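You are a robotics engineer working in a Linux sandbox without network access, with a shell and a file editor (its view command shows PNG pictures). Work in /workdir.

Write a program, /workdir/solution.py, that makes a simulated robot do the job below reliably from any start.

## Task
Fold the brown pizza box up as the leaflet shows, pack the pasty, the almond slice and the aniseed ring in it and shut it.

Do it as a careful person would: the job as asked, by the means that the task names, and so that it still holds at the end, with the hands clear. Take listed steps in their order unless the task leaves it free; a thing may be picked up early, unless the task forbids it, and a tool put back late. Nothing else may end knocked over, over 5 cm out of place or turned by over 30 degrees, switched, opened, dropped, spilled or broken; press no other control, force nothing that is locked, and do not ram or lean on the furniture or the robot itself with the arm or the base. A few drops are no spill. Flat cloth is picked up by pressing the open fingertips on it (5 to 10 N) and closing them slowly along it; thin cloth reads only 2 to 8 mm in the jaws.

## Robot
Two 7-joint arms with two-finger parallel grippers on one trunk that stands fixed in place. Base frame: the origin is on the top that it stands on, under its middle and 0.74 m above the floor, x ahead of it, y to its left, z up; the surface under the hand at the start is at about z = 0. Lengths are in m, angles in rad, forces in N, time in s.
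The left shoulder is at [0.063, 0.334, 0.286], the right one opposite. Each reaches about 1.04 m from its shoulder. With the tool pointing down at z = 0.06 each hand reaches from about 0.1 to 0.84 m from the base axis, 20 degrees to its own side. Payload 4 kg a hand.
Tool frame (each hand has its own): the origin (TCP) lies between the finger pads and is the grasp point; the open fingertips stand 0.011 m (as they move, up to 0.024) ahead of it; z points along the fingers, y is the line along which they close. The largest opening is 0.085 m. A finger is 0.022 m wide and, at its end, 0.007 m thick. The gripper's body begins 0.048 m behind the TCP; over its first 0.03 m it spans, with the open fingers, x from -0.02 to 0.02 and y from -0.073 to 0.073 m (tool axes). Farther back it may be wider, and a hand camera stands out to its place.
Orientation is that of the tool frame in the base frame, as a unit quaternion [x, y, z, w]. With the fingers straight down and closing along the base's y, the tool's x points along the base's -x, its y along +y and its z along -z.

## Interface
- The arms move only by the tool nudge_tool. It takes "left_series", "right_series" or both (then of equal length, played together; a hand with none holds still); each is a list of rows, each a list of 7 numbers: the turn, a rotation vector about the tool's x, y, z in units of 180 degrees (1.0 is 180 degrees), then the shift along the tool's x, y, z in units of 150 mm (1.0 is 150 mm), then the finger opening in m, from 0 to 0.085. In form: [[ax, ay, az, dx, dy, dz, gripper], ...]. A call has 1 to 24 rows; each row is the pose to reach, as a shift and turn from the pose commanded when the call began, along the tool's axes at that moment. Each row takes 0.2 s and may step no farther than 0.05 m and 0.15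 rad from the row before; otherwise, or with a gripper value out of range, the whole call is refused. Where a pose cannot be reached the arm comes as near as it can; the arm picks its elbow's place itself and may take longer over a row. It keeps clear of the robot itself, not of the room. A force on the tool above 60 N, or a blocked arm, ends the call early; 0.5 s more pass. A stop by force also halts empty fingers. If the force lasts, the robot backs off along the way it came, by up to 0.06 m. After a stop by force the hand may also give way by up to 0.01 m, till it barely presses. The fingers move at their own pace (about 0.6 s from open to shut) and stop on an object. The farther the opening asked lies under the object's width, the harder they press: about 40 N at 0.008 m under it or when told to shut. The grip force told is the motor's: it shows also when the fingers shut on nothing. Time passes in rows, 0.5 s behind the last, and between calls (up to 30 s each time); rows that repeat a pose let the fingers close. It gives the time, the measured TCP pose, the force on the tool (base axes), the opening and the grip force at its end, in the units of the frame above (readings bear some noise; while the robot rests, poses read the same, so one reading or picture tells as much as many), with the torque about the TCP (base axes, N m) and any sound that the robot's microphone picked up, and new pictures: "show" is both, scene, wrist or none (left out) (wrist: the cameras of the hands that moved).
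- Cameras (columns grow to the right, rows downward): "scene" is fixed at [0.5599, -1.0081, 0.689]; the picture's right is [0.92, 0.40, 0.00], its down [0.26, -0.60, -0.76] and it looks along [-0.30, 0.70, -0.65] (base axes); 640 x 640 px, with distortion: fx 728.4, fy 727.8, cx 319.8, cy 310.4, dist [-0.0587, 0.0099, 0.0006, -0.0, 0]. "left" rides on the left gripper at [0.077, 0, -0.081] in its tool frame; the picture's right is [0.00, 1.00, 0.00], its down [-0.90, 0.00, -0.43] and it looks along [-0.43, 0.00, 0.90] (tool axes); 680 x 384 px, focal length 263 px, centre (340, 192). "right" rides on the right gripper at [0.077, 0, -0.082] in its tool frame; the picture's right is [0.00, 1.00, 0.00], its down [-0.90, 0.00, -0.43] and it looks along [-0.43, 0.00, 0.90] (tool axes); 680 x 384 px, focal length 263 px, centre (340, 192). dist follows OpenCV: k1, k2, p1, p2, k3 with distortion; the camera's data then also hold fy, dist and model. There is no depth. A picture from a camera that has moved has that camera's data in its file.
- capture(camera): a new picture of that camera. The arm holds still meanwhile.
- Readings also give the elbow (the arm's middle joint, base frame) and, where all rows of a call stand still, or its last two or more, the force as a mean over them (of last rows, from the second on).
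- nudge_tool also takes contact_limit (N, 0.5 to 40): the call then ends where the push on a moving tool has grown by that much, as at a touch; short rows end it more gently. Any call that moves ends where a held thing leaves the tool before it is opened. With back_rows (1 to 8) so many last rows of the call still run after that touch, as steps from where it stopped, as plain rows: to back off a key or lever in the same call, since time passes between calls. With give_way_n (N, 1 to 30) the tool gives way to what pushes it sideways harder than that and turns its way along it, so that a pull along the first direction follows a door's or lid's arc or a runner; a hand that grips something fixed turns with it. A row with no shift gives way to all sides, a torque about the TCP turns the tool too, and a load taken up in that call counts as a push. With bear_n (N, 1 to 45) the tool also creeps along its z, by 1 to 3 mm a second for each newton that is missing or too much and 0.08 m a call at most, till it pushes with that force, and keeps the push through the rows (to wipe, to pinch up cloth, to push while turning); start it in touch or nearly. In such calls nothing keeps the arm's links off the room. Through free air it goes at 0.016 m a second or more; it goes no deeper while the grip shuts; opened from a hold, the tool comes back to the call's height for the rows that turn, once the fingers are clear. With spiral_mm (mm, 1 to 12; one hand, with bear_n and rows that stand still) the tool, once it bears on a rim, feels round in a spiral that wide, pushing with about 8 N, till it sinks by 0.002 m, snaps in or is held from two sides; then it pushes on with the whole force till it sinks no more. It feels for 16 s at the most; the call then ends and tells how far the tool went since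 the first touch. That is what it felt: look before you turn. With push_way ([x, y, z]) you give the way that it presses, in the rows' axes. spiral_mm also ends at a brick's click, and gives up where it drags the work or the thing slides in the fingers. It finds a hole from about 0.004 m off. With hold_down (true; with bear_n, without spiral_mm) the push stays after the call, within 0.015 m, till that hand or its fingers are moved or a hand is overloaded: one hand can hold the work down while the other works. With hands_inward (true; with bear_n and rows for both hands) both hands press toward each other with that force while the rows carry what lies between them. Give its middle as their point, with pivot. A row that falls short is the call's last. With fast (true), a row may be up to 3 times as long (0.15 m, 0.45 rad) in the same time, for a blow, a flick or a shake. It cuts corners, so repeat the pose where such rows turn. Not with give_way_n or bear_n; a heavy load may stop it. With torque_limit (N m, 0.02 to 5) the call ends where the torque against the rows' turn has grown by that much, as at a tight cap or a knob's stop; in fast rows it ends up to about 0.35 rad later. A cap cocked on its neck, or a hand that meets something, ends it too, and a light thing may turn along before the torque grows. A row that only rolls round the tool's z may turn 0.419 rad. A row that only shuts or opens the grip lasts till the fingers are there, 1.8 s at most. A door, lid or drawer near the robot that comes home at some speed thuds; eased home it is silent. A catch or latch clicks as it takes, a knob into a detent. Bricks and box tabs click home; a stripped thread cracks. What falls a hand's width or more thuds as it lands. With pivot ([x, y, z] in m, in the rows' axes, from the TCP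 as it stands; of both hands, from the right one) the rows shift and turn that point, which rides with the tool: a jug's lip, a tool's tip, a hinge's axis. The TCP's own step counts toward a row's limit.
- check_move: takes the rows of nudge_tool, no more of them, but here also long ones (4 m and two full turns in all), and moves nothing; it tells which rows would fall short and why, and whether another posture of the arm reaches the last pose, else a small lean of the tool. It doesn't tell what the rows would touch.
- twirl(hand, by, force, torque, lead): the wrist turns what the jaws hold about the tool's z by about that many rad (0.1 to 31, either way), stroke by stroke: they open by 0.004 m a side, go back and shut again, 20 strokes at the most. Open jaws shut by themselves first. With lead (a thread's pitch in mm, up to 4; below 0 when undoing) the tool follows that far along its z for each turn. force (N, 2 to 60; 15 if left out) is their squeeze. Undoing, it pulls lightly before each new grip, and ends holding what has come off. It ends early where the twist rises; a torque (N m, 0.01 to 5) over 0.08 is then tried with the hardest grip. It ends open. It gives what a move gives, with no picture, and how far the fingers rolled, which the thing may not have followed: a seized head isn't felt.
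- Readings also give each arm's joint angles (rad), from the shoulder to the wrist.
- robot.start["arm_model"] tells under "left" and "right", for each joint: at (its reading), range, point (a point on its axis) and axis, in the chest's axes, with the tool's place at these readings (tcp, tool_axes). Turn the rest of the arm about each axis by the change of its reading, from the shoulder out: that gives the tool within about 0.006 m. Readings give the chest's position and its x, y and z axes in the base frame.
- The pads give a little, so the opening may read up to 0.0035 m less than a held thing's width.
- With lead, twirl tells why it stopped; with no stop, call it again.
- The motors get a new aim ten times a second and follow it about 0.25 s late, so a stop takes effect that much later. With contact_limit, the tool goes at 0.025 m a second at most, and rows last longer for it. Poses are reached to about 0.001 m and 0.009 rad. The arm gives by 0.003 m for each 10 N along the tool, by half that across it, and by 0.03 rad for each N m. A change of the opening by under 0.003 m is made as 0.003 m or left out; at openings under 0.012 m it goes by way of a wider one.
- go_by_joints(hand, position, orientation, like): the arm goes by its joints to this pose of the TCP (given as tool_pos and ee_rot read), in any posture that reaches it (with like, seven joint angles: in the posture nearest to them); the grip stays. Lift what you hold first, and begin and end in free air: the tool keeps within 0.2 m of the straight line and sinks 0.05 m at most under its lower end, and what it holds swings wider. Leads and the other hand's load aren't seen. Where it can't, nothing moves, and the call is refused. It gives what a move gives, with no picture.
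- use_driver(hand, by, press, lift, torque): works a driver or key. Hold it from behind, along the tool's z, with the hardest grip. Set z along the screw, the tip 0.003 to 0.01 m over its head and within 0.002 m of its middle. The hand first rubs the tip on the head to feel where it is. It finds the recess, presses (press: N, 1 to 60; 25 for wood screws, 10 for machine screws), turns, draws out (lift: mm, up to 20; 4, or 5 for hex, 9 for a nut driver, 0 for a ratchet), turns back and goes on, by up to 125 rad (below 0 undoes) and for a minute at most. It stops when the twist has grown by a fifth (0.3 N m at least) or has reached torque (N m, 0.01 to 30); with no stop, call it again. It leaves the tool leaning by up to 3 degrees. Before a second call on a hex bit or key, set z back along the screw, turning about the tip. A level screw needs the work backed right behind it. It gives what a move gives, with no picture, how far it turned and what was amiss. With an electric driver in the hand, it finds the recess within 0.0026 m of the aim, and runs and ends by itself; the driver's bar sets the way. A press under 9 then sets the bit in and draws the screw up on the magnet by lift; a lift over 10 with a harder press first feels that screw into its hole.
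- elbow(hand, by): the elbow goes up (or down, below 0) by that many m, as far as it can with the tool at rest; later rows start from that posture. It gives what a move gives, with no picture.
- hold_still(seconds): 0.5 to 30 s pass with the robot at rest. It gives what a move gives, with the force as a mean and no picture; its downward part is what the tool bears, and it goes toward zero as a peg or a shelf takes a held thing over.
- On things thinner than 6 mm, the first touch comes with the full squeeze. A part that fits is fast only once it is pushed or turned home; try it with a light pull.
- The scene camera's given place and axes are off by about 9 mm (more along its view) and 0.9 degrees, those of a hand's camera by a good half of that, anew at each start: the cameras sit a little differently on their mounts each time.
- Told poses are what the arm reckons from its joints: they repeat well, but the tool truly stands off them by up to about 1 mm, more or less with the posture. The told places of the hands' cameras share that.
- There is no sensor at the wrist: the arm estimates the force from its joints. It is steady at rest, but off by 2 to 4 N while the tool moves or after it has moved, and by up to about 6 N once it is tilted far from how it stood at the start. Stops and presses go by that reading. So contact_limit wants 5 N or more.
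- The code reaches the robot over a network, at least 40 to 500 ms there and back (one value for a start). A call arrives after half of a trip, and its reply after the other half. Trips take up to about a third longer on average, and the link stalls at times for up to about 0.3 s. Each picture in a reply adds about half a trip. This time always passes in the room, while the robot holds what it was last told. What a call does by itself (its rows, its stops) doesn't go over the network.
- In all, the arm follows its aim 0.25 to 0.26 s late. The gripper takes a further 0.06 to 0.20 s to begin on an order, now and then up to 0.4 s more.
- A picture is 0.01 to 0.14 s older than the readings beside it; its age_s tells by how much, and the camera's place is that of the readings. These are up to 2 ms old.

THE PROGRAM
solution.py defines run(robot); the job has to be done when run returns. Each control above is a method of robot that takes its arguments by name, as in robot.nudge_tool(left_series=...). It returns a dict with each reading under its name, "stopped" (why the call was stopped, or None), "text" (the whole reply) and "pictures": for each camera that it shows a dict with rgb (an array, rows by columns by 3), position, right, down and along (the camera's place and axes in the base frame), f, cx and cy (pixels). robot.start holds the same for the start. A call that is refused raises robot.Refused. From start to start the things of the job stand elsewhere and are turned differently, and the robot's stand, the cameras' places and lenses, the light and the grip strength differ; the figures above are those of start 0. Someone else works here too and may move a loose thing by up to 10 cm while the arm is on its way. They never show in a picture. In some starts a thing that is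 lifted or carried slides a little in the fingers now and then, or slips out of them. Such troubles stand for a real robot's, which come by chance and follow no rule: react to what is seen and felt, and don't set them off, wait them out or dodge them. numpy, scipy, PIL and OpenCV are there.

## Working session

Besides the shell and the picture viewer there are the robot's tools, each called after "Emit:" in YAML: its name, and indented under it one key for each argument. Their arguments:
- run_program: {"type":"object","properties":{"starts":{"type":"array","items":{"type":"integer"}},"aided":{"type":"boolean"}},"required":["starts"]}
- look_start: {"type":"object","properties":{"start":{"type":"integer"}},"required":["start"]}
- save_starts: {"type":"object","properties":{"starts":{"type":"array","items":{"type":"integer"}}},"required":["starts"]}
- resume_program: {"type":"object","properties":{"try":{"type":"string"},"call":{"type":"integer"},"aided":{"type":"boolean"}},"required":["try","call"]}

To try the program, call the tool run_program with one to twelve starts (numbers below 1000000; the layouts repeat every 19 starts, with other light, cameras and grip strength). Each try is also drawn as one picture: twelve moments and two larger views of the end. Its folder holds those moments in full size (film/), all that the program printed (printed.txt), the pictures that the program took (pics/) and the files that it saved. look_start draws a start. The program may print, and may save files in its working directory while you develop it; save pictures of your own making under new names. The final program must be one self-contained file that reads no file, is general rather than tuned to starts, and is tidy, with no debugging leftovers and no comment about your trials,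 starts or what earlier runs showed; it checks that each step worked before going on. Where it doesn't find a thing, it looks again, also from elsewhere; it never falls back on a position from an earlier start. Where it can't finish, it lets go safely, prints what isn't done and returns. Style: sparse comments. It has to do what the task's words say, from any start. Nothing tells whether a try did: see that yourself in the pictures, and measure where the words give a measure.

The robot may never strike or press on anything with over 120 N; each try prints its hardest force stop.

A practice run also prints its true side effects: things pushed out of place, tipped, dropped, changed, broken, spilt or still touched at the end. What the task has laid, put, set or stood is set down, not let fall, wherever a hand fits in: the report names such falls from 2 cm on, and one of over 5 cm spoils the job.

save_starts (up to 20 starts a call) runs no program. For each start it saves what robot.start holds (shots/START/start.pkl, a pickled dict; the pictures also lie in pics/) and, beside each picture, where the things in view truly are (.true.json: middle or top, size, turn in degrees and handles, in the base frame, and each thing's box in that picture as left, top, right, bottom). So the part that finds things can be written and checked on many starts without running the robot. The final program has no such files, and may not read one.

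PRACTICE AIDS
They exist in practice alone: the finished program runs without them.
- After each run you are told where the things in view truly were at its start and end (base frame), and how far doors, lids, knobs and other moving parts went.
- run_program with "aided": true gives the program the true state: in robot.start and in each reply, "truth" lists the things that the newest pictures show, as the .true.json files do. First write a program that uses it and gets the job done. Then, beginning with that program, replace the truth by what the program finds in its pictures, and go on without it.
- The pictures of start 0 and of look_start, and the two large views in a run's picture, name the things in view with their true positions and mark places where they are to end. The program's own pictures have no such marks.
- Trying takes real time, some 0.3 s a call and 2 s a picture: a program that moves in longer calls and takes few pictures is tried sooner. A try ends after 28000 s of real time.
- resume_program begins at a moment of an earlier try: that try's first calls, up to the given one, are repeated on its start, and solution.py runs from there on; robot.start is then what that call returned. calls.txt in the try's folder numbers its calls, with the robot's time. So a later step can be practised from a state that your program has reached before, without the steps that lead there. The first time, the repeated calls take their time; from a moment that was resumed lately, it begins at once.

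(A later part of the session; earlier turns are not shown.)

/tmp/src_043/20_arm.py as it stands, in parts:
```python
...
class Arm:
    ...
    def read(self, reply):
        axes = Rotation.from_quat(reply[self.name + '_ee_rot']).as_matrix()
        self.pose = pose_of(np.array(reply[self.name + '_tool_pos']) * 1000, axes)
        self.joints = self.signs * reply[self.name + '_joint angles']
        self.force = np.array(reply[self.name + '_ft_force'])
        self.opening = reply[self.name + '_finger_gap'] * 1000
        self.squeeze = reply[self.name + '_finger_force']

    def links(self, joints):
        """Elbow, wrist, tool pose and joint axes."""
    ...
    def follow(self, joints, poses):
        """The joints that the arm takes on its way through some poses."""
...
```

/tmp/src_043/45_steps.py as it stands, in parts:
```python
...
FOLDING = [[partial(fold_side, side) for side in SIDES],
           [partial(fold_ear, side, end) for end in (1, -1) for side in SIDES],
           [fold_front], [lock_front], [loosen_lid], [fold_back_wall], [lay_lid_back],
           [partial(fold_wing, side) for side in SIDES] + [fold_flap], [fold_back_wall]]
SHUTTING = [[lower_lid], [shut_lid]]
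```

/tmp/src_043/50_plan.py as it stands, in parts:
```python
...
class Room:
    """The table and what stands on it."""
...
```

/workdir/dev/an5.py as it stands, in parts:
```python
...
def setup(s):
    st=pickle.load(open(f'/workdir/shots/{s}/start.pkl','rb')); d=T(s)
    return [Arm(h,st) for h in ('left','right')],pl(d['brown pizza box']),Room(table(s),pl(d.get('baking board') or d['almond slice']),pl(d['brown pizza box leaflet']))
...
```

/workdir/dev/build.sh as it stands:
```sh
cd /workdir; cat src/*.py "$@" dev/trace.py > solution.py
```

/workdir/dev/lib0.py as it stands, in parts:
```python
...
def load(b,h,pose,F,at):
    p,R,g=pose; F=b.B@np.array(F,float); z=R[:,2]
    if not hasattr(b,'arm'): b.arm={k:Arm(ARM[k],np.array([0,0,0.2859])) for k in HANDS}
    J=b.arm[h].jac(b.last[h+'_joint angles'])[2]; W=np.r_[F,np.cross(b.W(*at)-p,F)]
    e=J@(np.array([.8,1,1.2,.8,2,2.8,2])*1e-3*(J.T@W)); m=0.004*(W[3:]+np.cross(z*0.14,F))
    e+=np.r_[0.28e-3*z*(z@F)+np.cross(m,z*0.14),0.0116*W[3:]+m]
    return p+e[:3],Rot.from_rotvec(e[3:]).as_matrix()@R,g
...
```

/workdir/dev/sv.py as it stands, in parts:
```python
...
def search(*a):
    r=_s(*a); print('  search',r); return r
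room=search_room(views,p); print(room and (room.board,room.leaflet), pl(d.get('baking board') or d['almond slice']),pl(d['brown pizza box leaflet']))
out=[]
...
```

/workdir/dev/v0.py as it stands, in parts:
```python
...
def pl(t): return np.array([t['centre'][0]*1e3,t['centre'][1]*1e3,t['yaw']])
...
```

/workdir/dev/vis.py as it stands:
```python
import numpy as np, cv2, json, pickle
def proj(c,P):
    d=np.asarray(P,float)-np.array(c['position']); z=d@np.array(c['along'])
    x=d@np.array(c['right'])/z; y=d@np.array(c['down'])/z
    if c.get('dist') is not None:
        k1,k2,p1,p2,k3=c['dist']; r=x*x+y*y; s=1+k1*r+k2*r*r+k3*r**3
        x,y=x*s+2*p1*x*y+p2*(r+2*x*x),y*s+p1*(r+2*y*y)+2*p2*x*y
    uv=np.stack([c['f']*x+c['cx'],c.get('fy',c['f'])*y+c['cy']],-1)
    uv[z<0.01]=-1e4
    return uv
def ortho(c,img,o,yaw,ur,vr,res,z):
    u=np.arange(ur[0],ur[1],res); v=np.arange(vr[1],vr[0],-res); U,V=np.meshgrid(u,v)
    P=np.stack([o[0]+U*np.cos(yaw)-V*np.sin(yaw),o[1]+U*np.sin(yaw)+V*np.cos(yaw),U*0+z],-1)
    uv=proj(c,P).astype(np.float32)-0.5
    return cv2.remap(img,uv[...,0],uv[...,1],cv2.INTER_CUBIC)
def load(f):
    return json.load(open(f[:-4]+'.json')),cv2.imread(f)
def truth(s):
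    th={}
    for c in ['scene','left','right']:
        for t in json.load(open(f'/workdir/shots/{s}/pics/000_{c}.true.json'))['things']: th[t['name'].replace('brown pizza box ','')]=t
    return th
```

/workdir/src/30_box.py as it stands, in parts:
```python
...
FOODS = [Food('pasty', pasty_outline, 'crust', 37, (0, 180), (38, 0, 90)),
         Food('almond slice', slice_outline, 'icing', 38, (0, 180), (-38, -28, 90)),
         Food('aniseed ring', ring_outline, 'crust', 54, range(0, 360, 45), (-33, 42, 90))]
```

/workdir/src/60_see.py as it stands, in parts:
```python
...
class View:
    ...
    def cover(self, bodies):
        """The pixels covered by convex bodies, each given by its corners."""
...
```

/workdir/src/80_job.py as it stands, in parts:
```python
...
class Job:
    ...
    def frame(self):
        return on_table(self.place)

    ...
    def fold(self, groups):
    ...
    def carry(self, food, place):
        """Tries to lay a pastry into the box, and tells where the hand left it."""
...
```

```bash
cd /workdir && export OMP_NUM_THREADS=1
cat > dev/dry.py <<'EOF'
exec(open('/workdir/dev/an5.py').read().split("if __name__")[0])
class Rb:
    class Refused(Exception): pass
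def dry(s,run=None):
    r=Rb(); r.start=pickle.load(open(f'/workdir/shots/{s}/start.pkl','rb')); job=Job(r); _,job.place,job.room=setup(s); rig=job.rig; out=[f'{s} {job.place}']
    R=sorted(glob.glob(f'/workdir/rooms/{s}.pkl'))
    if R: job.room=Room(pickle.load(open(R[0],'rb')),job.room.board,job.room.leaflet)
    def setj(a,j): a.joints=j; a.pose=a.aim=a.links(j)[2]
    for a in job.arms: setj(a,a.rest)
    def play(tracks,frame=np.eye(4),**k):
        for a,ways in tracks.items(): setj(a,a.follow(a.joints,[frame@w.pose for w in ways])[-1]); a.gap=a.opening=ways[-1].gap
    rig.play=play; rig.swing=setj; rig.views=lambda *a:[]; rig.feel_through=lambda a,w,f:play({a:w},f); job.measure=lambda *a:None; rig.grip_gently=lambda *a:None
    at,sl=job.attempt,job.slide
    def attempt(make,parts):
        st=make(job.folds); rig.clicks=max(rig.clicks,st.clicks); at(make,parts); out.append(''.join(w[0] for w in st.name.split()[-3:])+parts[0].arm.name[0].upper()+(str(LEAST[0]) if LEAST[0]<13 else '')); return True
    def slide(p):
        out.append(f'->{p[-1]}'); job.measure=lambda *a:out.append('.'); sl(p); job.measure=lambda *a:None
    job.attempt,job.slide=attempt,slide; t0=time.time(); d=T(s)
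    try:
        job.fold(FOLDING)
        for food in FOODS:
            p=pl(d[food.name]); globals()['search_food']=lambda *a:p; job.carry(food,p); job.packed[food]=np.array(food.slot); out.append(food.name[:3])
        job.fold(SHUTTING)
    except Failed as e: out.append('FAIL '+str(e))
    print(*out,f'{time.time()-t0:.0f}s',flush=True); return job
LEAST=[0]; _ps=plan_step
def plan_step(*a): LEAST[0]=a[-1]; return _ps(*a)
if __name__=='__main__':
    for s in map(int,sys.argv[1:]): dry(s)
EOF
(timeout 570 python dev/dry.py 0 1 2 3 4 5 6 7 8 > /tmp/d1.txt 2>&1 &) ; timeout 570 python dev/dry.py 9 10 11 12 13 14 15 16 17 18 > /tmp/d2.txt 2>&1; sleep 5; cat /tmp/d1.txt /tmp/d2.txt
```

```text
0 [ 263. -376.   23.] trsR ->[ 263. -346.   89.] . tlsR rbeL lbeR rfeL lfeR tfwR tthR ->[ 278. -481.    5.] . ottL tbwL tlbL trwL itfL ->[ 278. -466.   -7.] . tlwL tbwL8 pas alm ani ->[ 338. -361.  -49.] . itbR tlsR 105s
1 [ 345. -419.   17.] trsR ->[ 345. -404.   23.] . tlsR rbeL lbeL rfeR lfeR tfwR tthR ottL tbwL tlbL trwR tlwL itfL tbwL8 pas alm ani ->[ 375. -389.   89.] . itbL tlsR 87s
2 [ 301. -355.   60.] trsL tlsR rbeL lfeR ->[ 331. -385.   30.] . lbeL rfeR tfwR tthR ottL tbwL tlbL trwR tlwL itfL tbwL8 pas alm ani ->[ 316. -400.   66.] . itbL tlsR 85s
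3 [ 291. -461.   33.] trsR8 ->[ 321. -401.   33.] . tlsR rbeL lbeL rfeR lfeR tfwR tthR ottL tbwL tlbL itfL ->[ 321. -476.    3.] . trwR tlwL tbwL3 pas alm ani ->[ 351. -371.   81.] . itbL tlsR 119s
4 [ 279. -443.   69.] tlsR ->[ 294. -338.   15.] . trsR rbeL lbeL rfeR lfeR tfwR tthR ottL tbwL tlbL trwR tlwL itfL tbwL8 pas alm ani ->[ 279. -233.  -27.] . itbR tlsL 103s
9 [ 176. -214.   34.] trsL3 ->[-139.  116.  -50.] . . FAIL no hand can move the box 34s
10 [169.  58. -14.] trsR8 ->[154. 118.  28.] . tlsR rbeR lbeR rfeL lfeL tfwL tthL ->[259. 163.  -8.] . ottL tbwL tlbL trwL itfL ->[259. 253. -38.] . tlwL tbwL8 pas alm ani ->[ 289.  328. -116.] . itbR tlsR 141s
11 [ 263. -429.   18.] trsR ->[173. -99.  54.] . tlsL rbeL lbeL rfeR lfeR tfwL tthR ->[ 233. -339.    0.] . ottL tbwL tlbL trwR tlwR itfL tbwL8 pas ->[ 353. -414.  -18.] . alm ani itbR tlsR 95s
12 [ 313. -437.   66.] tlsR ->[ 298. -377.    6.] . trsR rbeL lbeL rfeR lfeR tfwR tthR ottL tbwL tlbL trwR tlwL itfL tbwL8 pas alm ani ->[ 298. -257.  -54.] . itbR tlsL 107s
13 [ 275. -416.   19.] trsL ->[ 320. -386.   31.] . tlsR rbeL lbeL rfeR lfeR tfwR tthR ottL tbwL tlbL tlwL itfL ->[ 290. -461.    7.] . trwR tbwL8 pas alm ani ->[ 365. -446.  -47.] . itbR tlsR 96s
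```

```bash
cd /workdir && export OMP_NUM_THREADS=1 && sh dev/build.sh && (nohup python dev/dry.py 5 6 7 8 14 15 16 17 18 > /tmp/d1.txt 2>&1 &)
```

```text
(no output)
```

Emit:
run_program:
  starts: [0,4,17,2,10,11]
  aided: true

```text
start 0: the program ran to its end; ended at 897 s after 391 calls; force stops 0; side effects: none; picture: runs/045_start0/film.png
truly, at the start (base frame, m): brown pizza box middle [0.263, -0.376, 0.002], turned 23.0 degrees; pasty middle [0.459, -0.542, 0.023], turned -28.0 degrees; brown pizza box inside top [0.262, -0.375, 0.003], turned 23.0 degrees; almond slice middle [0.499, -0.469, 0.023], turned -28.0 degrees; aniseed ring middle [0.539, -0.394, 0.022], turned -28.0 degrees; brown pizza box leaflet middle [0.42, -0.046, 0.133], turned -32.0 degrees; brown pizza box inner wall middle [0.324, -0.519, 0.002], turned to 0.0 degrees (shut 90.0, open 0.0); baking board middle [0.499, -0.469, 0.006], turned -28.0 degrees; brown pizza box wall top middle [0.315, -0.499, 0.002], turned to 0.0 degrees (shut 90.0, open 0.0); brown pizza box right front ear middle [0.404, -0.438, 0.002], turned to 0.0 degrees (shut 90.0, open 0.0); brown pizza box front wall middle [0.306, -0.478, 0.002], turned to -0.0 degrees (shut 90.0, open 0.0); brown pizza box left front ear middle [0.21, -0.52, 0.002], turned to 0.0 degrees (shut 90.0, open 0.0); brown pizza box right side middle [0.36, -0.335, 0.002], turned to 0.0 degrees (shut 90.0, open 0.0); brown pizza box left side middle [0.166, -0.418, 0.002], turned to 0.0 degrees (shut 90.0, open 0.0)
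truly, at the end (base frame, m): brown pizza box inside top [0.343, -0.362, 0.003], turned 81.0 degrees; brown pizza box leaflet middle [0.42, -0.046, 0.133], turned -32.0 degrees; brown pizza box left lid wing middle [0.329, -0.443, 0.022], turned to 87.1 degrees (shut 90.0, open 0.0); brown pizza box left side middle [0.331, -0.447, 0.021], turned to 90.1 degrees (shut 90.0, open 0.0); brown pizza box lid middle [0.34, -0.361, 0.037], turned to 91.1 degrees (shut 90.0, open 0.0); brown pizza box wall top middle [0.432, -0.375, 0.04], turned to 87.1 degrees (shut 90.0, open 0.0); brown pizza box inner wall middle [0.428, -0.375, 0.021], turned to 91.8 degrees (shut 90.0, open 0.0); brown pizza box lid flap middle [0.424, -0.374, 0.02], turned to 94.1 degrees (shut 90.0, open 0.0); brown pizza box front wall middle [0.435, -0.376, 0.021], turned to 89.2 degrees (shut 90.0, open 0.0); brown pizza box back wall middle [0.254, -0.348, 0.021], turned to 90.6 degrees (shut 90.0, open 0.0); baking board middle [0.499, -0.469, 0.006], turned -28.0 degrees; brown pizza box right lid wing middle [0.354, -0.28, 0.022], turned to 87.0 degrees (shut 90.0, open 0.0); brown pizza box right side middle [0.357, -0.276, 0.021], turned to 89.5 degrees (shut 90.0, open 0.0)
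truly, parts that move: brown pizza box inner wall turns from 90 (shut) to 0 (open) degrees: 0 at the start, 0 to 109.1 on the way, 91.8 at the end; brown pizza box wall top turns from 90 (shut) to 0 (open) degrees: 0 at the start, 0 to 97.5 on the way, 87.1 at the end; brown pizza box right front ear turns from 90 (shut) to 0 (open) degrees: 0 at the start, -68.4 to 145.7 on the way, 89.5 at the end; brown pizza box front wall turns from 90 (shut) to 0 (open) degrees: -0 at the start, -0 to 90.8 on the way, 89.2 at the end; brown pizza box left front ear turns from 90 (shut) to 0 (open) degrees: 0 at the start, -61.7 to 146.1 on the way, 89.5 at the end; brown pizza box right side turns from 90 (shut) to 0 (open) degrees: 0 at the start, 0 to 157.4 on the way, 89.5 at the end; brown pizza box left side turns from 90 (shut) to 0 (open) degrees: 0 at the start, 0 to 155.3 on the way, 90.1 at the end; brown pizza box right back ear turns from 90 (shut) to 0 (open) degrees: 0 at the start, -68.3 to 144 on the way, 89.3 at the end

start 4: the program ran to its end; ended at 761 s after 361 calls; force stops 0; side effects: none; picture: runs/045_start4/film.png
truly, at the start (base frame, m): brown pizza box middle [0.279, -0.443, 0.002], turned 69.0 degrees; pasty middle [0.542, -0.549, 0.023], turned 134.0 degrees; brown pizza box inside top [0.278, -0.442, 0.003], turned 69.0 degrees; almond slice middle [0.482, -0.607, 0.023], turned 134.0 degrees; aniseed ring middle [0.421, -0.666, 0.022], turned 134.0 degrees; baking board middle [0.482, -0.607, 0.006], turned 134.0 degrees; brown pizza box left front ear middle [0.346, -0.581, 0.002], turned to 0.0 degrees (shut 90.0, open 0.0); brown pizza box inner wall middle [0.424, -0.498, 0.002], turned to 0.0 degrees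 (shut 90.0, open 0.0); brown pizza box wall top middle [0.404, -0.49, 0.002], turned to 0.0 degrees (shut 90.0, open 0.0); brown pizza box front wall middle [0.383, -0.482, 0.002], turned to -0.0 degrees (shut 90.0, open 0.0); brown pizza box leaflet middle [0.562, -0.206, 0.133], turned -54.0 degrees; brown pizza box left side middle [0.242, -0.542, 0.002], turned to 0.0 degrees (shut 90.0, open 0.0); brown pizza box right front ear middle [0.421, -0.384, 0.002], turned to 0.0 degrees (shut 90.0, open 0.0); brown pizza box right side middle [0.317, -0.344, 0.002], turned to 0.0 degrees (shut 90.0, open 0.0); brown pizza box right back ear middle [0.214, -0.305, 0.002], turned to 0.0 degrees (shut 90.0, open 0.0); brown pizza box left back ear middle [0.139, -0.502, 0.002], turned to 0.0 degrees (shut 90.0, open 0.0)
truly, at the end (base frame, m): brown pizza box middle [0.339, -0.355, 0.002], turned 34.0 degrees; pasty middle [0.519, -0.585, 0.023], turned 138.0 degrees; brown pizza box inside top [0.338, -0.354, 0.003], turned 34.0 degrees; almond slice middle [0.483, -0.601, 0.023], turned 125.0 degrees; aniseed ring middle [0.42, -0.666, 0.022], turned 134.0 degrees; brown pizza box lid flap middle [0.26, -0.238, 0.2], turned to 96.3 degrees (shut 90.0, open 0.0); brown pizza box wall top middle [0.389, -0.429, 0.04], turned to 89.3 degrees (shut 90.0, open 0.0); brown pizza box left lid wing middle [0.193, -0.301, 0.119], turned to 50.3 degrees (shut 90.0, open 0.0); brown pizza box front wall middle [0.39, -0.431, 0.021], turned to 89.2 degrees (shut 90.0, open 0.0); brown pizza box left side middle [0.267, -0.403, 0.021], turned to 90.3 degrees (shut 90.0, open 0.0); brown pizza box right lid wing middle [0.344, -0.2, 0.119], turned to 51.6 degrees (shut 90.0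, open 0.0); brown pizza box lid middle [0.263, -0.242, 0.114], turned to 29.5 degrees (shut 90.0, open 0.0); baking board middle [0.482, -0.607, 0.006], turned 134.0 degrees; brown pizza box left back ear middle [0.235, -0.317, 0.02], turned to 86.3 degrees (shut 90.0, open 0.0); brown pizza box right side middle [0.411, -0.307, 0.021], turned to 90.0 degrees (shut 90.0, open 0.0); brown pizza box back wall middle [0.281, -0.268, 0.016], turned to 47.4 degrees (shut 90.0, open 0.0)
truly, parts that move: brown pizza box left front ear turns from 90 (shut) to 0 (open) degrees: 0 at the start, -68.5 to 147.8 on the way, 89.5 at the end; brown pizza box inner wall turns from 90 (shut) to 0 (open) degrees: 0 at the start, 0 to 109.5 on the way, 89.7 at the end; brown pizza box wall top turns from 90 (shut) to 0 (open) degrees: 0 at the start, 0 to 97.8 on the way, 89.3 at the end; brown pizza box front wall turns from 90 (shut) to 0 (open) degrees: -0 at the start, -0 to 90.8 on the way, 89.2 at the end; brown pizza box left side turns from 90 (shut) to 0 (open) degrees: 0 at the start, 0 to 157.3 on the way, 90.3 at the end; brown pizza box right front ear turns from 90 (shut) to 0 (open) degrees: 0 at the start, -72 to 144.2 on the way, 89.5 at the end; brown pizza box right side turns from 90 (shut) to 0 (open) degrees: 0 at the start, 0 to 158.5 on the way, 90 at the end; brown pizza box right back ear turns from 90 (shut) to 0 (open) degrees: 0 at the start, -72 to 144.5 on the way, 86.1 at the end
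Stopped: the pasty does not stay in the fingers. Not done: pack the pasty, pack the almond slice, pack the aniseed ring, shut the box.

start 17: the program ran to its end; ended at 193 s after 52 calls; force stops 0; side effects: none; picture: runs/045_start17/film.png
truly, at the start (base frame, m): brown pizza box middle [0.06, -0.16, 0.002], turned -5.0 degrees; pasty middle [0.356, -0.493, 0.023], turned 82.0 degrees; brown pizza box inside top [0.06, -0.158, 0.003], turned -5.0 degrees; almond slice middle [0.273, -0.482, 0.023], turned 82.0 degrees; aniseed ring middle [0.189, -0.471, 0.022], turned 82.0 degrees; brown pizza box leaflet middle [0.412, -0.047, 0.133], turned -89.0 degrees; baking board middle [0.273, -0.482, 0.006], turned 82.0 degrees; brown pizza box right back ear middle [0.174, -0.059, 0.002], turned to 0.0 degrees (shut 90.0, open 0.0)
truly, at the end (base frame, m): brown pizza box middle [0.06, -0.159, 0.002], turned -4.0 degrees; pasty middle [0.356, -0.493, 0.023], turned 82.0 degrees; brown pizza box inside top [0.06, -0.158, 0.003], turned -4.0 degrees; almond slice middle [0.273, -0.482, 0.023], turned 82.0 degrees; aniseed ring middle [0.189, -0.471, 0.022], turned 82.0 degrees; brown pizza box leaflet middle [0.412, -0.047, 0.133], turned -89.0 degrees; baking board middle [0.273, -0.482, 0.006], turned 82.0 degrees; brown pizza box right lid wing middle [0.173, 0.051, 0.002], turned to -0.0 degrees (shut 90.0, open 0.0); brown pizza box right back ear middle [0.166, -0.062, 0.021], turned to -37.6 degrees (shut 90.0, open 0.0); brown pizza box lid flap middle [0.084, 0.157, 0.002], turned to 0.0 degrees (shut 90.0, open 0.0); brown pizza box lid middle [0.077, 0.056, 0.002], turned to -0.2 degrees (shut 90.0, open 0.0)
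truly, parts that move: brown pizza box right back ear turns from 90 (shut) to 0 (open) degrees: 0 at the start, -69.2 to 0.1 on the way, -37.6 at the end; brown pizza box right lid wing turns from 90 (shut) to 0 (open) degrees: 0 at the start, 0 to 0 on the way, -0 at the end; brown pizza box lid flap turns from 90 (shut) to 0 (open) degrees: 0 at the start, 0 to 0 on the way, 0 at the end; brown pizza box lid turns from 90 (shut) to 0 (open) degrees: 0 at the start, -0.2 to 0 on the way, -0.2 at the end; brown pizza box back wall turns from 90 (shut) to 0 (open) degrees: -0 at the start, -0 to 0.2 on the way, 0.2 at the end; brown pizza box left back ear turns from 90 (shut) to 0 (open) degrees: 0 at the start, 0 to 0.4 on the way, 0.4 at the end; brown pizza box left lid wing turns from 90 (shut) to 0 (open) degrees: 0 at the start, 0 to 0 on the way, 0 at the end; brown pizza box left side turns from 90 (shut) to 0 (open) degrees: 0 at the start, 0 to 0.2 on the way, 0.2 at the end
Stopped: it found no way there; nothing moved. Not done: fold the box, pack the pasty, pack the almond slice, pack the aniseed ring, shut the box.

start 2: the program ran to its end; ended at 468 s after 197 calls; force stops 0; side effects: none; picture: runs/045_start2/film.png
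truly, at the start (base frame, m): brown pizza box middle [0.301, -0.355, 0.002], turned 60.0 degrees; pasty middle [0.693, -0.457, 0.023], turned 125.0 degrees; brown pizza box inside top [0.3, -0.354, 0.003], turned 60.0 degrees; almond slice middle [0.624, -0.505, 0.023], turned 125.0 degrees; aniseed ring middle [0.555, -0.553, 0.022], turned 125.0 degrees; brown pizza box leaflet middle [0.495, -0.156, 0.133], turned -54.0 degrees; brown pizza box left front ear middle [0.346, -0.502, 0.002], turned to 0.0 degrees (shut 90.0, open 0.0); brown pizza box inner wall middle [0.436, -0.432, 0.002], turned to 0.0 degrees (shut 90.0, open 0.0); brown pizza box wall top middle [0.417, -0.421, 0.002], turned to 0.0 degrees (shut 90.0, open 0.0); brown pizza box front wall middle [0.397, -0.41, 0.002], turned to -0.0 degrees (shut 90.0, open 0.0); brown pizza box right back ear middle [0.258, -0.209, 0.002], turned to 0.0 degrees (shut 90.0, open 0.0); baking board middle [0.624, -0.505, 0.006], turned 125.0 degrees; brown pizza box right side middle [0.354, -0.263, 0.002], turned to 0.0 degrees (shut 90.0, open 0.0); brown pizza box right lid wing middle [0.159, -0.162, 0.002], turned to 0.0 degrees (shut 90.0, open 0.0); brown pizza box left side middle [0.249, -0.447, 0.002], turned to 0.0 degrees (shut 90.0, open 0.0); brown pizza box right front ear middle [0.45, -0.319, 0.002], turned to 0.0 degrees (shut 90.0, open 0.0)
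truly, at the end (base frame, m): brown pizza box middle [0.33, -0.385, 0.002], turned 30.0 degrees; pasty middle [0.693, -0.457, 0.023], turned 125.0 degrees; brown pizza box inside top [0.329, -0.384, 0.003], turned 30.0 degrees; almond slice middle [0.624, -0.505, 0.023], turned 125.0 degrees; aniseed ring middle [0.555, -0.553, 0.022], turned 125.0 degrees; brown pizza box wall top middle [0.375, -0.462, 0.04], turned to 89.5 degrees (shut 90.0, open 0.0); brown pizza box front wall middle [0.377, -0.464, 0.021], turned to 89.2 degrees (shut 90.0, open 0.0); brown pizza box inner wall middle [0.373, -0.458, 0.021], turned to 89.4 degrees (shut 90.0, open 0.0); brown pizza box left side middle [0.256, -0.429, 0.021], turned to 90.1 degrees (shut 90.0, open 0.0); brown pizza box lid flap middle [0.174, -0.119, 0.059], turned to 0.4 degrees (shut 90.0, open 0.0); brown pizza box right side middle [0.405, -0.342, 0.021], turned to 90.1 degrees (shut 90.0, open 0.0); brown pizza box left back ear middle [0.229, -0.34, 0.02], turned to 85.7 degrees (shut 90.0, open 0.0); brown pizza box right lid wing middle [0.305, -0.151, 0.03], turned to 0.0 degrees (shut 90.0, open 0.0); brown pizza box right back ear middle [0.341, -0.275, 0.02], turned to 84.9 degrees (shut 90.0, open 0.0); brown pizza box leaflet middle [0.495, -0.156, 0.133], turned -54.0 degrees; brown pizza box back wall middle [0.274, -0.29, 0.003], turned to 3.6 degrees (shut 90.0, open 0.0)
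truly, parts that move: brown pizza box left front ear turns from 90 (shut) to 0 (open) degrees: 0 at the start, -68.7 to 146.3 on the way, 89.5 at the end; brown pizza box inner wall turns from 90 (shut) to 0 (open) degrees: 0 at the start, 0 to 108.9 on the way, 89.4 at the end; brown pizza box wall top turns from 90 (shut) to 0 (open) degrees: 0 at the start, 0 to 97.9 on the way, 89.5 at the end; brown pizza box front wall turns from 90 (shut) to 0 (open) degrees: -0 at the start, -0 to 90.8 on the way, 89.2 at the end; brown pizza box right back ear turns from 90 (shut) to 0 (open) degrees: 0 at the start, -72.8 to 146.4 on the way, 84.9 at the end; brown pizza box right side turns from 90 (shut) to 0 (open) degrees: 0 at the start, 0 to 158.8 on the way, 90.1 at the end; brown pizza box right lid wing turns from 90 (shut) to 0 (open) degrees: 0 at the start, 0 to 0 on the way, 0 at the end; brown pizza box left side turns from 90 (shut) to 0 (open) degrees: 0 at the start, 0 to 157.5 on the way, 90.1 at the end
Stopped: it found no way there; nothing moved. Not done: fold the box, pack the pasty, pack the almond slice, pack the aniseed ring, shut the box.

start 10: the program ran to its end; ended at 172 s after 51 calls; force stops 0; side effects: none; picture: runs/045_start10/film.png
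truly, at the start (base frame, m): brown pizza box middle [0.169, 0.058, 0.002], turned -14.0 degrees; pasty middle [0.374, -0.266, 0.023], turned 99.0 degrees; brown pizza box inside top [0.169, 0.06, 0.003], turned -14.0 degrees; almond slice middle [0.292, -0.278, 0.023], turned 99.0 degrees; aniseed ring middle [0.208, -0.291, 0.022], turned 99.0 degrees; brown pizza box leaflet middle [0.454, 0.055, 0.133], turned -103.0 degrees; brown pizza box right side middle [0.271, 0.032, 0.002], turned to 0.0 degrees (shut 90.0, open 0.0); brown pizza box right back ear middle [0.298, 0.139, 0.002], turned to 0.0 degrees (shut 90.0, open 0.0); brown pizza box right front ear middle [0.243, -0.076, 0.002], turned to 0.0 degrees (shut 90.0, open 0.0)
truly, at the end (base frame, m): brown pizza box middle [0.168, 0.058, 0.002], turned -14.0 degrees; pasty middle [0.374, -0.266, 0.023], turned 99.0 degrees; brown pizza box inside top [0.168, 0.06, 0.003], turned -14.0 degrees; almond slice middle [0.292, -0.278, 0.023], turned 99.0 degrees; aniseed ring middle [0.208, -0.291, 0.022], turned 99.0 degrees; brown pizza box right side middle [0.251, 0.038, 0.021], turned to 92.2 degrees (shut 90.0, open 0.0); brown pizza box right back ear middle [0.289, 0.137, 0.021], turned to -35.1 degrees (shut 90.0, open 0.0); brown pizza box right front ear middle [0.238, -0.07, 0.021], turned to -35.1 degrees (shut 90.0, open 0.0); brown pizza box back wall middle [0.195, 0.166, 0.002], turned to 0.1 degrees (shut 90.0, open 0.0); brown pizza box front wall middle [0.141, -0.049, 0.002], turned to 0.0 degrees (shut 90.0, open 0.0); brown pizza box wall top middle [0.136, -0.071, 0.002], turned to -0.0 degrees (shut 90.0, open 0.0); brown pizza box leaflet middle [0.454, 0.055, 0.133], turned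 -103.0 degrees; brown pizza box left side middle [0.065, 0.084, 0.002], turned to 0.1 degrees (shut 90.0, open 0.0); brown pizza box inner wall middle [0.13, -0.092, 0.002], turned to -0.0 degrees (shut 90.0, open 0.0); brown pizza box right lid wing middle [0.315, 0.247, 0.002], turned to 0.0 degrees (shut 90.0, open 0.0); brown pizza box left back ear middle [0.092, 0.191, 0.002], turned to 0.1 degrees (shut 90.0, open 0.0)
truly, parts that move: brown pizza box right side turns from 90 (shut) to 0 (open) degrees: 0 at the start, 0 to 156.8 on the way, 92.2 at the end; brown pizza box right back ear turns from 90 (shut) to 0 (open) degrees: 0 at the start, -65.9 to 0 on the way, -35.1 at the end; brown pizza box right front ear turns from 90 (shut) to 0 (open) degrees: 0 at the start, -65.9 to 0 on the way, -35.1 at the end; brown pizza box right lid wing turns from 90 (shut) to 0 (open) degrees: 0 at the start, 0 to 0 on the way, 0 at the end; brown pizza box back wall turns from 90 (shut) to 0 (open) degrees: -0 at the start, -0 to 0.2 on the way, 0.1 at the end; brown pizza box lid turns from 90 (shut) to 0 (open) degrees: 0 at the start, -0.2 to 0 on the way, -0.2 at the end; brown pizza box left back ear turns from 90 (shut) to 0 (open) degrees: 0 at the start, 0 to 0.1 on the way, 0.1 at the end; brown pizza box lid flap turns from 90 (shut) to 0 (open) degrees: 0 at the start, 0 to 0 on the way, 0 at the end
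Stopped: it found no way there; nothing moved. Not done: fold the box, pack the pasty, pack the almond slice, pack the aniseed ring, shut the box.

start 11: the program ran to its end; ended at 343 s after 133 calls; force stops 0; side effects: none; picture: runs/045_start11/film.png
truly, at the start (base frame, m): brown pizza box middle [0.263, -0.429, 0.002], turned 18.0 degrees; pasty middle [0.459, -0.672, 0.023], turned -24.0 degrees; brown pizza box inside top [0.263, -0.427, 0.003], turned 18.0 degrees; almond slice middle [0.492, -0.596, 0.023], turned -24.0 degrees; aniseed ring middle [0.526, -0.518, 0.022], turned -24.0 degrees; baking board middle [0.492, -0.596, 0.006], turned -24.0 degrees; brown pizza box leaflet middle [0.573, -0.255, 0.133], turned -39.0 degrees; brown pizza box right front ear middle [0.397, -0.503, 0.002], turned to 0.0 degrees (shut 90.0, open 0.0); brown pizza box inner wall middle [0.31, -0.576, 0.002], turned to 0.0 degrees (shut 90.0, open 0.0); brown pizza box wall top middle [0.303, -0.556, 0.002], turned to 0.0 degrees (shut 90.0, open 0.0); brown pizza box front wall middle [0.297, -0.534, 0.002], turned to -0.0 degrees (shut 90.0, open 0.0); brown pizza box right lid wing middle [0.289, -0.191, 0.002], turned to 0.0 degrees (shut 90.0, open 0.0); brown pizza box right side middle [0.364, -0.397, 0.002], turned to 0.0 degrees (shut 90.0, open 0.0); brown pizza box left front ear middle [0.196, -0.567, 0.002], turned to 0.0 degrees (shut 90.0, open 0.0); brown pizza box right back ear middle [0.331, -0.292, 0.002], turned to 0.0 degrees (shut 90.0, open 0.0); brown pizza box lid flap middle [0.168, -0.126, 0.002], turned to 0.0 degrees (shut 90.0, open 0.0)
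truly, at the end (base frame, m): brown pizza box middle [0.172, -0.1, 0.002], turned 53.0 degrees; pasty middle [0.459, -0.672, 0.023], turned -24.0 degrees; brown pizza box inside top [0.171, -0.099, 0.003], turned 53.0 degrees; almond slice middle [0.492, -0.596, 0.023], turned -24.0 degrees; aniseed ring middle [0.526, -0.518, 0.022], turned -24.0 degrees; brown pizza box right side middle [0.225, -0.029, 0.021], turned to 84.7 degrees (shut 90.0, open 0.0); brown pizza box right back ear middle [0.14, 0.008, 0.022], turned to 84.6 degrees (shut 90.0, open 0.0); brown pizza box right front ear middle [0.284, -0.102, 0.023], turned to 83.1 degrees (shut 90.0, open 0.0); baking board middle [0.492, -0.596, 0.006], turned -24.0 degrees; brown pizza box right lid wing middle [0.055, 0.109, 0.002], turned to 0.0 degrees (shut 90.0, open 0.0); brown pizza box back wall middle [0.084, -0.033, 0.002], turned to 0.1 degrees (shut 90.0, open 0.0); brown pizza box front wall middle [0.261, -0.166, 0.002], turned to 0.1 degrees (shut 90.0, open 0.0)
truly, parts that move: brown pizza box right front ear turns from 90 (shut) to 0 (open) degrees: 0 at the start, -50.8 to 143.5 on the way, 83.1 at the end; brown pizza box inner wall turns from 90 (shut) to 0 (open) degrees: 0 at the start, 0 to 0 on the way, -0 at the end; brown pizza box wall top turns from 90 (shut) to 0 (open) degrees: 0 at the start, 0 to 0 on the way, -0 at the end; brown pizza box front wall turns from 90 (shut) to 0 (open) degrees: -0 at the start, -0 to 0.2 on the way, 0.1 at the end; brown pizza box right lid wing turns from 90 (shut) to 0 (open) degrees: 0 at the start, 0 to 0 on the way, 0 at the end; brown pizza box right side turns from 90 (shut) to 0 (open) degrees: 0 at the start, 0 to 152.3 on the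 way, 84.7 at the end; brown pizza box left front ear turns from 90 (shut) to 0 (open) degrees: 0 at the start, -69.4 to 147.5 on the way, 85.7 at the end; brown pizza box right back ear turns from 90 (shut) to 0 (open) degrees: 0 at the start, -50.8 to 146 on the way, 84.6 at the end
Stopped: it found no way there; nothing moved. Not done: fold the box, pack the pasty, pack the almond slice, pack the aniseed ring, shut the box.
```

```bash
cd /workdir; cat /tmp/d1.txt; for s in 17 2 10 11; do echo == $s; tail -n 6 runs/045_start$s/trace.txt | cut -c1-200; done; echo == 4; grep -A100 "FOOD" runs/045_start4/trace.txt | cut -c1-160; echo == 0; grep -v "STEP\|True" runs/045_start0/trace.txt | cut -c1-160
```

```text
5 [ 317. -361.   72.] trsL tlsR rbeL lbeR rfeR lfeR tfwR tthR ->[ 422. -361.   60.] . ottL tbwL tlbL trwL itfL ->[ 302. -286.   36.] . tlwL ->[ 362. -316.   54.] . tbwL3 pas alm ani itbL tlsR 86s
6 [ 305. -368.   72.] trsL tlsR rbeL lbeR rfeR lfeR tfwR tthR ->[ 290. -548.   -6.] . ottL tbwL tlbL trwR tlwL itfL tbwL8 pas alm ani ->[ 350. -353.  -78.] . itbR tlsR 116s
7 [ 275. -311.   42.] trsR ->[ 245. -371.   84.] . tlsR rbeL rfeL lfeR ->[ 230. -236.  180.] . lbeR tfwL tthL ottR tbwR tlbR tlwR itfR ->[ 215. -266.  216.] . trwR ->[ 260. -491.  144.] . tbwR3 pas alm ani ->[ 305. -341.   84.] . itbL tlsR 198s
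8 [ 294. -369.   44.] trsL tlsR rbeL rfeR lfeR ->[ 474. -324.   74.] . lbeR tfwR tthR ottL tbwL tlbL trwL tlwR itfL tbwL8 pas alm ani itbL tlsR 43s
14 [ 269. -413.   25.] trsL ->[ 269. -398.   73.] . tlsR rbeL lbeR rfeR lfeR tfwR tthR ->[ 299. -443.   13.] . ottL tbwL tlbL trwR itfL ->[ 314. -428.    7.] . tlwL tbwL8 pas alm ani ->[ 344. -353.   85.] . itbL tlsR 113s
15 [ 306. -419.   51.] trsL tlsR rbeL lbeR rfeR lfeR tfwR tthR ->[ 276. -539.   -9.] . ottL tbwL tlbL trwR tlwL itfL tbwL8 pas alm ani ->[ 366. -464.  -51.] . itbR tlsR 71s
16 [ 189. -168.   20.] tlsL ->[ 159. -138.   56.] . trsL rbeL lbeL rfeL lfeL tfwL tthL ->[-51. 177.  92.] . . ottL tbwL tlbL FAIL the arms find no free way 81s
17 [  60. -160.   -5.] trsL ->[285. 365.  79.] . . tlsR rbeL lbeR rfeL lfeL tfwL tthL ->[465. 455. 133.] . ottR tbwR tlbR trwL tlwL itfR tbwR8 ->[285. 305. 139.] . ->[285. 305. 139.] FAIL there is no room to carry the pasty 105s
18 [ 278. -421.   44.] trsL tlsR rbeL rfeR lfeR ->[ 308. -481.  116.] . lbeR ->[ 233. -346.  194.] . tfwL tthL ottR tbwR tlbR itfR ->[ 248. -316.  200.] . trwR tlwR tbwR8 ->[ 353. -376.  206.] . pas alm ->[ 353. -376.  206.] ->[ 353. -376.  206.] FAIL there is no room to carry the aniseed ring 153s
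== 17
#23 85s STEP fold up the right side l:at[133.  50.] tilt5@-0 cam-90 r:at[-25.   0.] tilt38@180 cam180 [0.6 8N] [2.4 13N] [0.4 16N] [-1.1 21N]
#46 146s     True [  60.3 -159.7  355.4] err[  0.8  -0.2 359.9] rs=93
#46 146s SLIDE [285.3 365.3 439.4] 39
#48 179s REFUSED go_by_joints it found no way there; nothing moved
#48 179s   EXC in slide Refused('it found no way there; nothing moved')
#48 179s   EXC in choose Refused('it found no way there; nothing moved')
== 2
#180 431s STEP lay the lid back l:at[  0. 158.] tilt25@-0 cam0 r:at[ -0. -50.] tilt20@-90 cam-90
#186 442s     pre [ 330.8 -386.5  390.5] err[  0.5  -1.3 360.2] bw=37(39) lid=37(36) rbe=93(85) rw=0 lbe=77(86) lw=0
#193 455s     True [ 330.4 -386.3  390.2] err[ -0.1  -1.3 359.7] bw=5(4) lid=11(13) rbe=93(85) lbe=77(86)
#193 455s STEP crease the right wing r:at[120. 190.] tilt5@-0 cam-90 l:at[-30. 235.] tilt38@150 cam-30
#194 455s REFUSED go_by_joints it found no way there; nothing moved
#194 455s   EXC in attempt Refused('it found no way there; nothing moved')
== 10
#44 131s     True [169.9  59.2 -13.8] err[1.9 0.9 0.2] rs=95(92)
#44 131s SLIDE [154.9 119.2  28.2] 8
#48 170s REFUSED go_by_joints it found no way there; nothing moved
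#48 170s   EXC in slide Refused('it found no way there; nothing moved')
#48 170s   EXC in choose Refused('it found no way there; nothing moved')
#51 172s REFUSED go_by_joints it found no way there; nothing moved
== 11
#116 304s     True [173.7 -99.2  53.2] err[ 1.2  0.5 -0.2] rfe=100(83) rbe=92(85)
#116 304s STEP turn in the left front ear r:at[-143. -118.] tilt25@-45 cam3 l:at[-22.  25.] tilt20@150 cam-30
#128 327s     True [173.2 -99.7  53. ] err[ 0.7  0.  -0.3] rfe=99(83) rbe=94(85) lfe=99(86)
#128 327s STEP roll in the front wall l:at[   0. -181.] tilt15@-90 cam180 r:at[-12.  43.] tilt20@120 cam30
#129 327s REFUSED go_by_joints it found no way there; nothing moved
#129 327s   EXC in attempt Refused('it found no way there; nothing moved')
== 4
#263 600s FOOD pasty [ 545.8 -550.8  137.4] err [ 3.8 -1.8  3.4]
#268 613s   ! stopped in row 4 (right hand): the held thing left the tool; the commanded pose is now the measured one
#285 648s   look right 290
#289 652s FOOD pasty [ 525.8 -576.8  135.6] err [ 2.8 -1.8  0.6]
#310 698s   look right 290
#314 702s FOOD pasty [ 518.5 -591.2  138.9] err [ 3.5 -2.2  1.9]
#319 710s    grip 37.0 11.3
#320 711s   ! stopped in row 3 (right hand): the held thing left the tool; the commanded pose is now the measured one
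#322 712s   look right 290
#326 717s FOOD pasty [ 519.3 -588.8  141.1] err [ 4.3 -1.8  3.1]
#331 724s    grip 37.0 10.4
#332 725s   ! stopped in row 3 (right hand): the held thing left the tool; the commanded pose is now the measured one
#334 727s   look right 290
#338 731s FOOD pasty [ 518.5 -586.4  138.5] err [ 2.5 -1.4  0.5]
#343 739s    grip 37.0 4.9
#344 740s   ! stopped in row 3 (right hand): the held thing left the tool; the commanded pose is now the measured one
#346 742s   look right 290
#350 746s FOOD pasty [ 521.1 -587.2  141.5] err [ 4.1 -2.2  3.5]
#355 754s    grip 37.0 11.1
#356 755s   ! stopped in row 3 (right hand): the held thing left the tool; the commanded pose is now the measured one
#358 756s   EXC in pack Failed('the pasty does not stay in the fingers')
== 0
#23 78s SURVEY [ 263.3 -376.6   23.2] err[ 0.6 -0.6  0.1]  board [ 497.9 -469.1  -28.3] leaflet [422.2 -45.7 -31. ] [ 3.8 -2.  -4.3 -0.1  0.3 -0.1] [ 4.2 -3.2  
#43 121s SLIDE [ 263.2 -347.5   89. ] 12
#54 162s     [ 262.9 -348.1   89.1] err[0.4 0.4 0. ] 
#148 356s   ! heard: click, click
#152 358s SLIDE [ 282.  -481.6    4.5] 15
#164 393s     [ 282.  -482.5    4.5] err[-0.8 -0.8 -0.2] lbe=98(88)
#200 459s     pre [ 283.5 -481.7    4.8] err[0.5 0.6 0.3] bw=37 lid=35 rw=0 lbe=98(88) lw=0
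#243 542s SLIDE [ 283.3 -482.6   -7.1] 3
#254 578s     [ 283.2 -483.2   -6.8] err[0.2 0.3 0.1] lbe=99(88)
#285 650s   look right 290
#289 662s FOOD pasty [ 459.2 -543.2  -28.1] err [ 0.2 -1.2 -0.1]
#298 679s    grip 34.2 5.5
#303 688s   look right 290
#306 692s FOOD pasty [ 320.5 -488.   -98.1] err [-0.5 -1.  -0.1]
#306 692s   look right 290
#308 695s FOOD almond slice [ 498.1 -468.7  151.9] err [ -0.9   0.3 179.9]
#315 708s    grip 36.6 3.2
#321 719s   look right 290
#324 724s FOOD almond slice [ 242.9 -506.1  -96.7] err [   0.9   -0.1 -179.7]
#324 724s   look right 290
#326 727s FOOD aniseed ring [ 539.6 -394.7   20. ] err [ 0.6 -0.7 48. ]
#338 760s    grip 49.1 3.7
#344 772s   look right 290
#347 782s FOOD aniseed ring [ 254.8 -437.6  174.1] err [-1.2 -0.6 94.1]
#347 782s SLIDE [ 343.8 -362.1   82.7] 16
#358 814s     pre [ 345.5 -363.5   82.8] err[ 2.5 -0.5  0.3] bw=43(44) lid=28 rw=52 lbe=96(88) lw=54
#358 814s     [ 345.5 -363.5   82.8] err[ 2.5 -0.5  0.3] lbe=96(88)
#364 825s     pre [ 342.6 -362.6   82.4] err[-0.3  0.3 -0.3] bw=43(44) lid=29(27) flap=104(94) rw=48(52) lbe=96(88) lw=52(51)
#375 844s   look right 400
#378 854s   look left 400
#382 871s     pre [ 343.9 -361.6   81.3] err[0.1 0.1 0. ] bw=87 lid=64 rw=87 lw=87
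```

View /workdir/runs/045_start0/film.png

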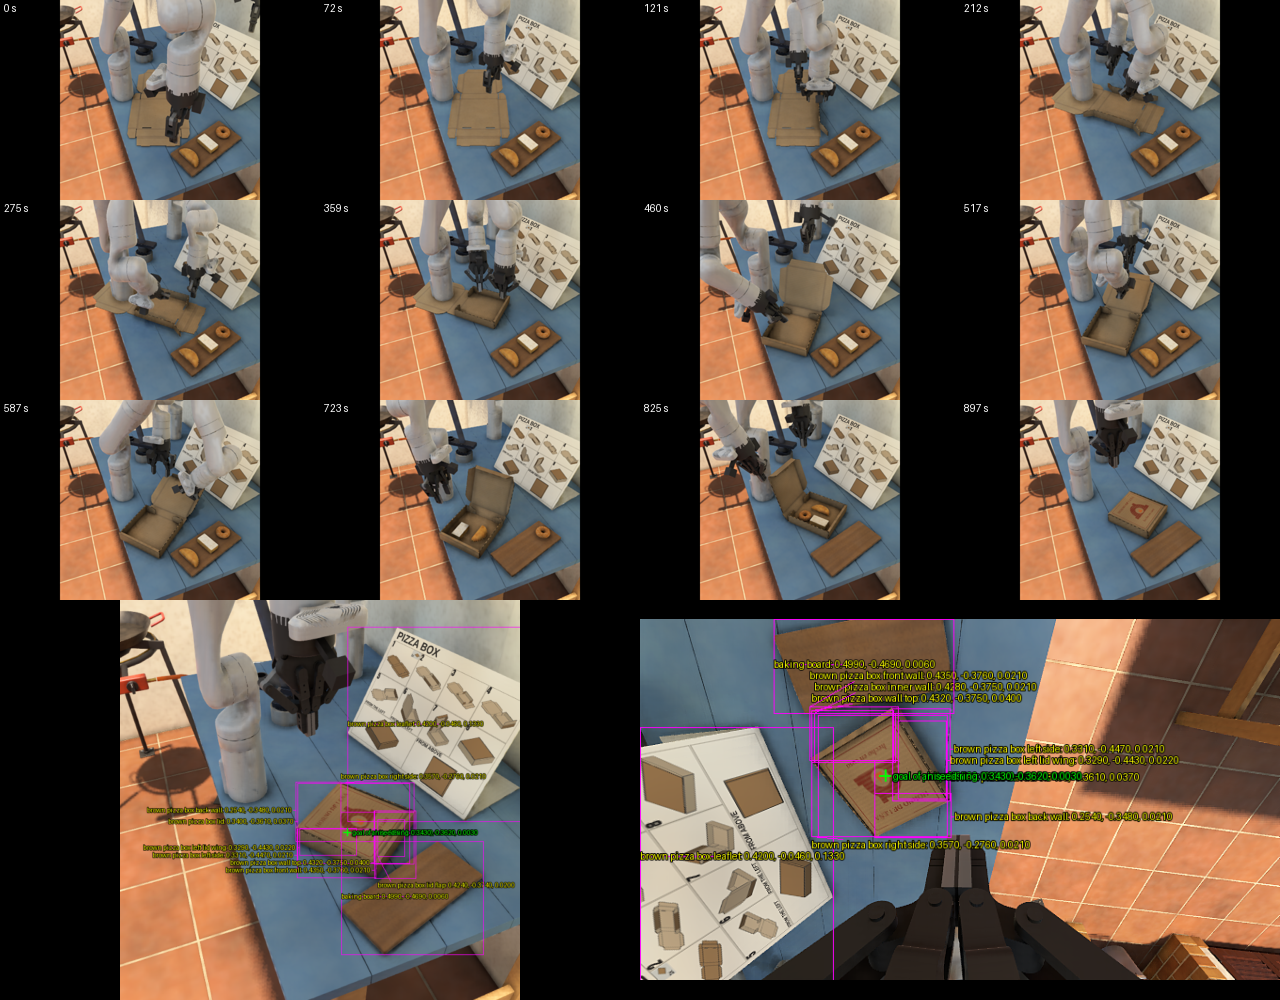

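```bash
cd /workdir && export OMP_NUM_THREADS=1; for s in 17 2 10 11; do tail -n 6 runs/045_start$s/calls.txt | cut -c1-330; echo; done; cat dev/lg.py; python dev/lg.py 045_start4 263 272 | cut -c1-200;  python dev/lg.py 045_start4 315 321 | cut -c1-200
```

```text
46 147.1 s capture
47 179.3 s go_by_joints
48 180.5 s nudge_tool
49 181.4 s nudge_tool
50 184.5 s go_by_joints
51 192.7 s go_by_joints

191 455.6 s capture
192 455.9 s capture
193 456.3 s capture
194 460.6 s nudge_tool
195 465.1 s go_by_joints
196 467.7 s go_by_joints

44 131.6 s capture
45 164.5 s go_by_joints
46 167.4 s go_by_joints
47 169.7 s go_by_joints
48 170.8 s nudge_tool
49 171.7 s nudge_tool

127 327.4 s capture
128 327.8 s capture
129 331.2 s nudge_tool
130 332.1 s nudge_tool
131 339.5 s go_by_joints
132 343.0 s go_by_joints

import sys,pickle,glob,numpy as np
np.set_printoptions(precision=1,suppress=True,linewidth=220)
d=glob.glob(f'/workdir/runs/{sys.argv[1]}*')[0]
log,snaps=pickle.load(open(d+'/log.pkl','rb'))
a,b=int(sys.argv[2]),int(sys.argv[3])
for r in log:
    if a<=r['n']<=b and 'left_tool_pos' in r and r['call']!='capture':
        sn=[s for s in snaps if s['n']<r['n']]; p=np.array(sn[-1]['place']) if sn else np.zeros(3)
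        c,s=np.cos(np.radians(p[2])),np.sin(np.radians(p[2])); R=np.array([[c,-s,0],[s,c,0],[0,0,1]])
        o=f"#{r['n']} {r['t']:.0f} {r['call'][:5]} "
        for h in('left','right'):
            if h+'_series' in r['kw'] or r['kw'].get('hand')==h or len(sys.argv)>4:
                o+=f" {h[0]}{len(r['kw'].get(h+'_series',[]))}:{(np.array(r[h+'_tool_pos'])*1e3-p*[1,1,0])@R} F{np.array(r[h+'_ft_force'])@R} g{r[h+'_finger_gap']*1e3:.0f}/{r[h+'_finger_force']:.0f}"
                if len(sys.argv)>4 and sys.argv[4]=='q': o+=str(np.round(r[h+'_joint angles'],2).tolist())
        print(o,(r['stopped'] or '')[:60])
#264 602 nudge  r1:[ -45.1 -240.4  191. ] F[ 2.2 -0.5 -1.6] g65/0 
#265 604 go_by  r0:[  65.2 -277.4   98.2] F[ 0.5 -0.8 -0.3] g65/0 
#267 606 nudge  r3:[  60.8 -278.1   46.8] F[-5.7  3.3 14.8] g68/8 
#268 613 nudge  r5:[  64.  -278.3   41.3] F[0.3 0.1 2.3] g38/0 stopped in row 4 (right hand): the held thing left the tool;
#269 614 nudge  l2:[187.2 398.2 369.9] F[-1.9  0.3  0.9] g0/29 r2:[  63.  -278.7   38.9] F[-0.1  0.1  3.5] g40/1 
#270 616 nudge  r5:[  62.2 -280.1   40.3] F[-1.2  0.2  3.8] g40/2 
#271 619 nudge  r5:[  61.5 -281.2   42. ] F[-1.1 -1.1  3.2] g39/1 
#272 621 nudge  r5:[  60.9 -282.2   43.5] F[-0.4 -0.2  3.6] g38/2 
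#315 704 nudge  r1:[   7.  -244.9  191.4] F[ 0.8 -1.1 -1. ] g65/0 
#316 706 go_by  r0:[  19.6 -295.5   98.1] F[ 1.5 -0.6 -0.8] g65/0 
#318 708 nudge  r3:[  15.5 -296.9   47.6] F[-6.2  3.5 16.4] g68/8 
#319 710 nudge  r5:[  25.1 -297.7   47.6] F[ 4.8 -1.1 14.6] g40/11 
#320 711 nudge  r3:[  19.9 -295.6   73.2] F[ 1.1 -1.6 -2.2] g36/0 stopped in row 3 (right hand): the held thing left the tool;
#321 712 nudge  l1:[187.2 398.1 369.8] F[-1.9  0.3  0.7] g0/28 r1:[  19.9 -295.6   73.5] F[ 1.  -1.5 -2. ] g36/0 
```

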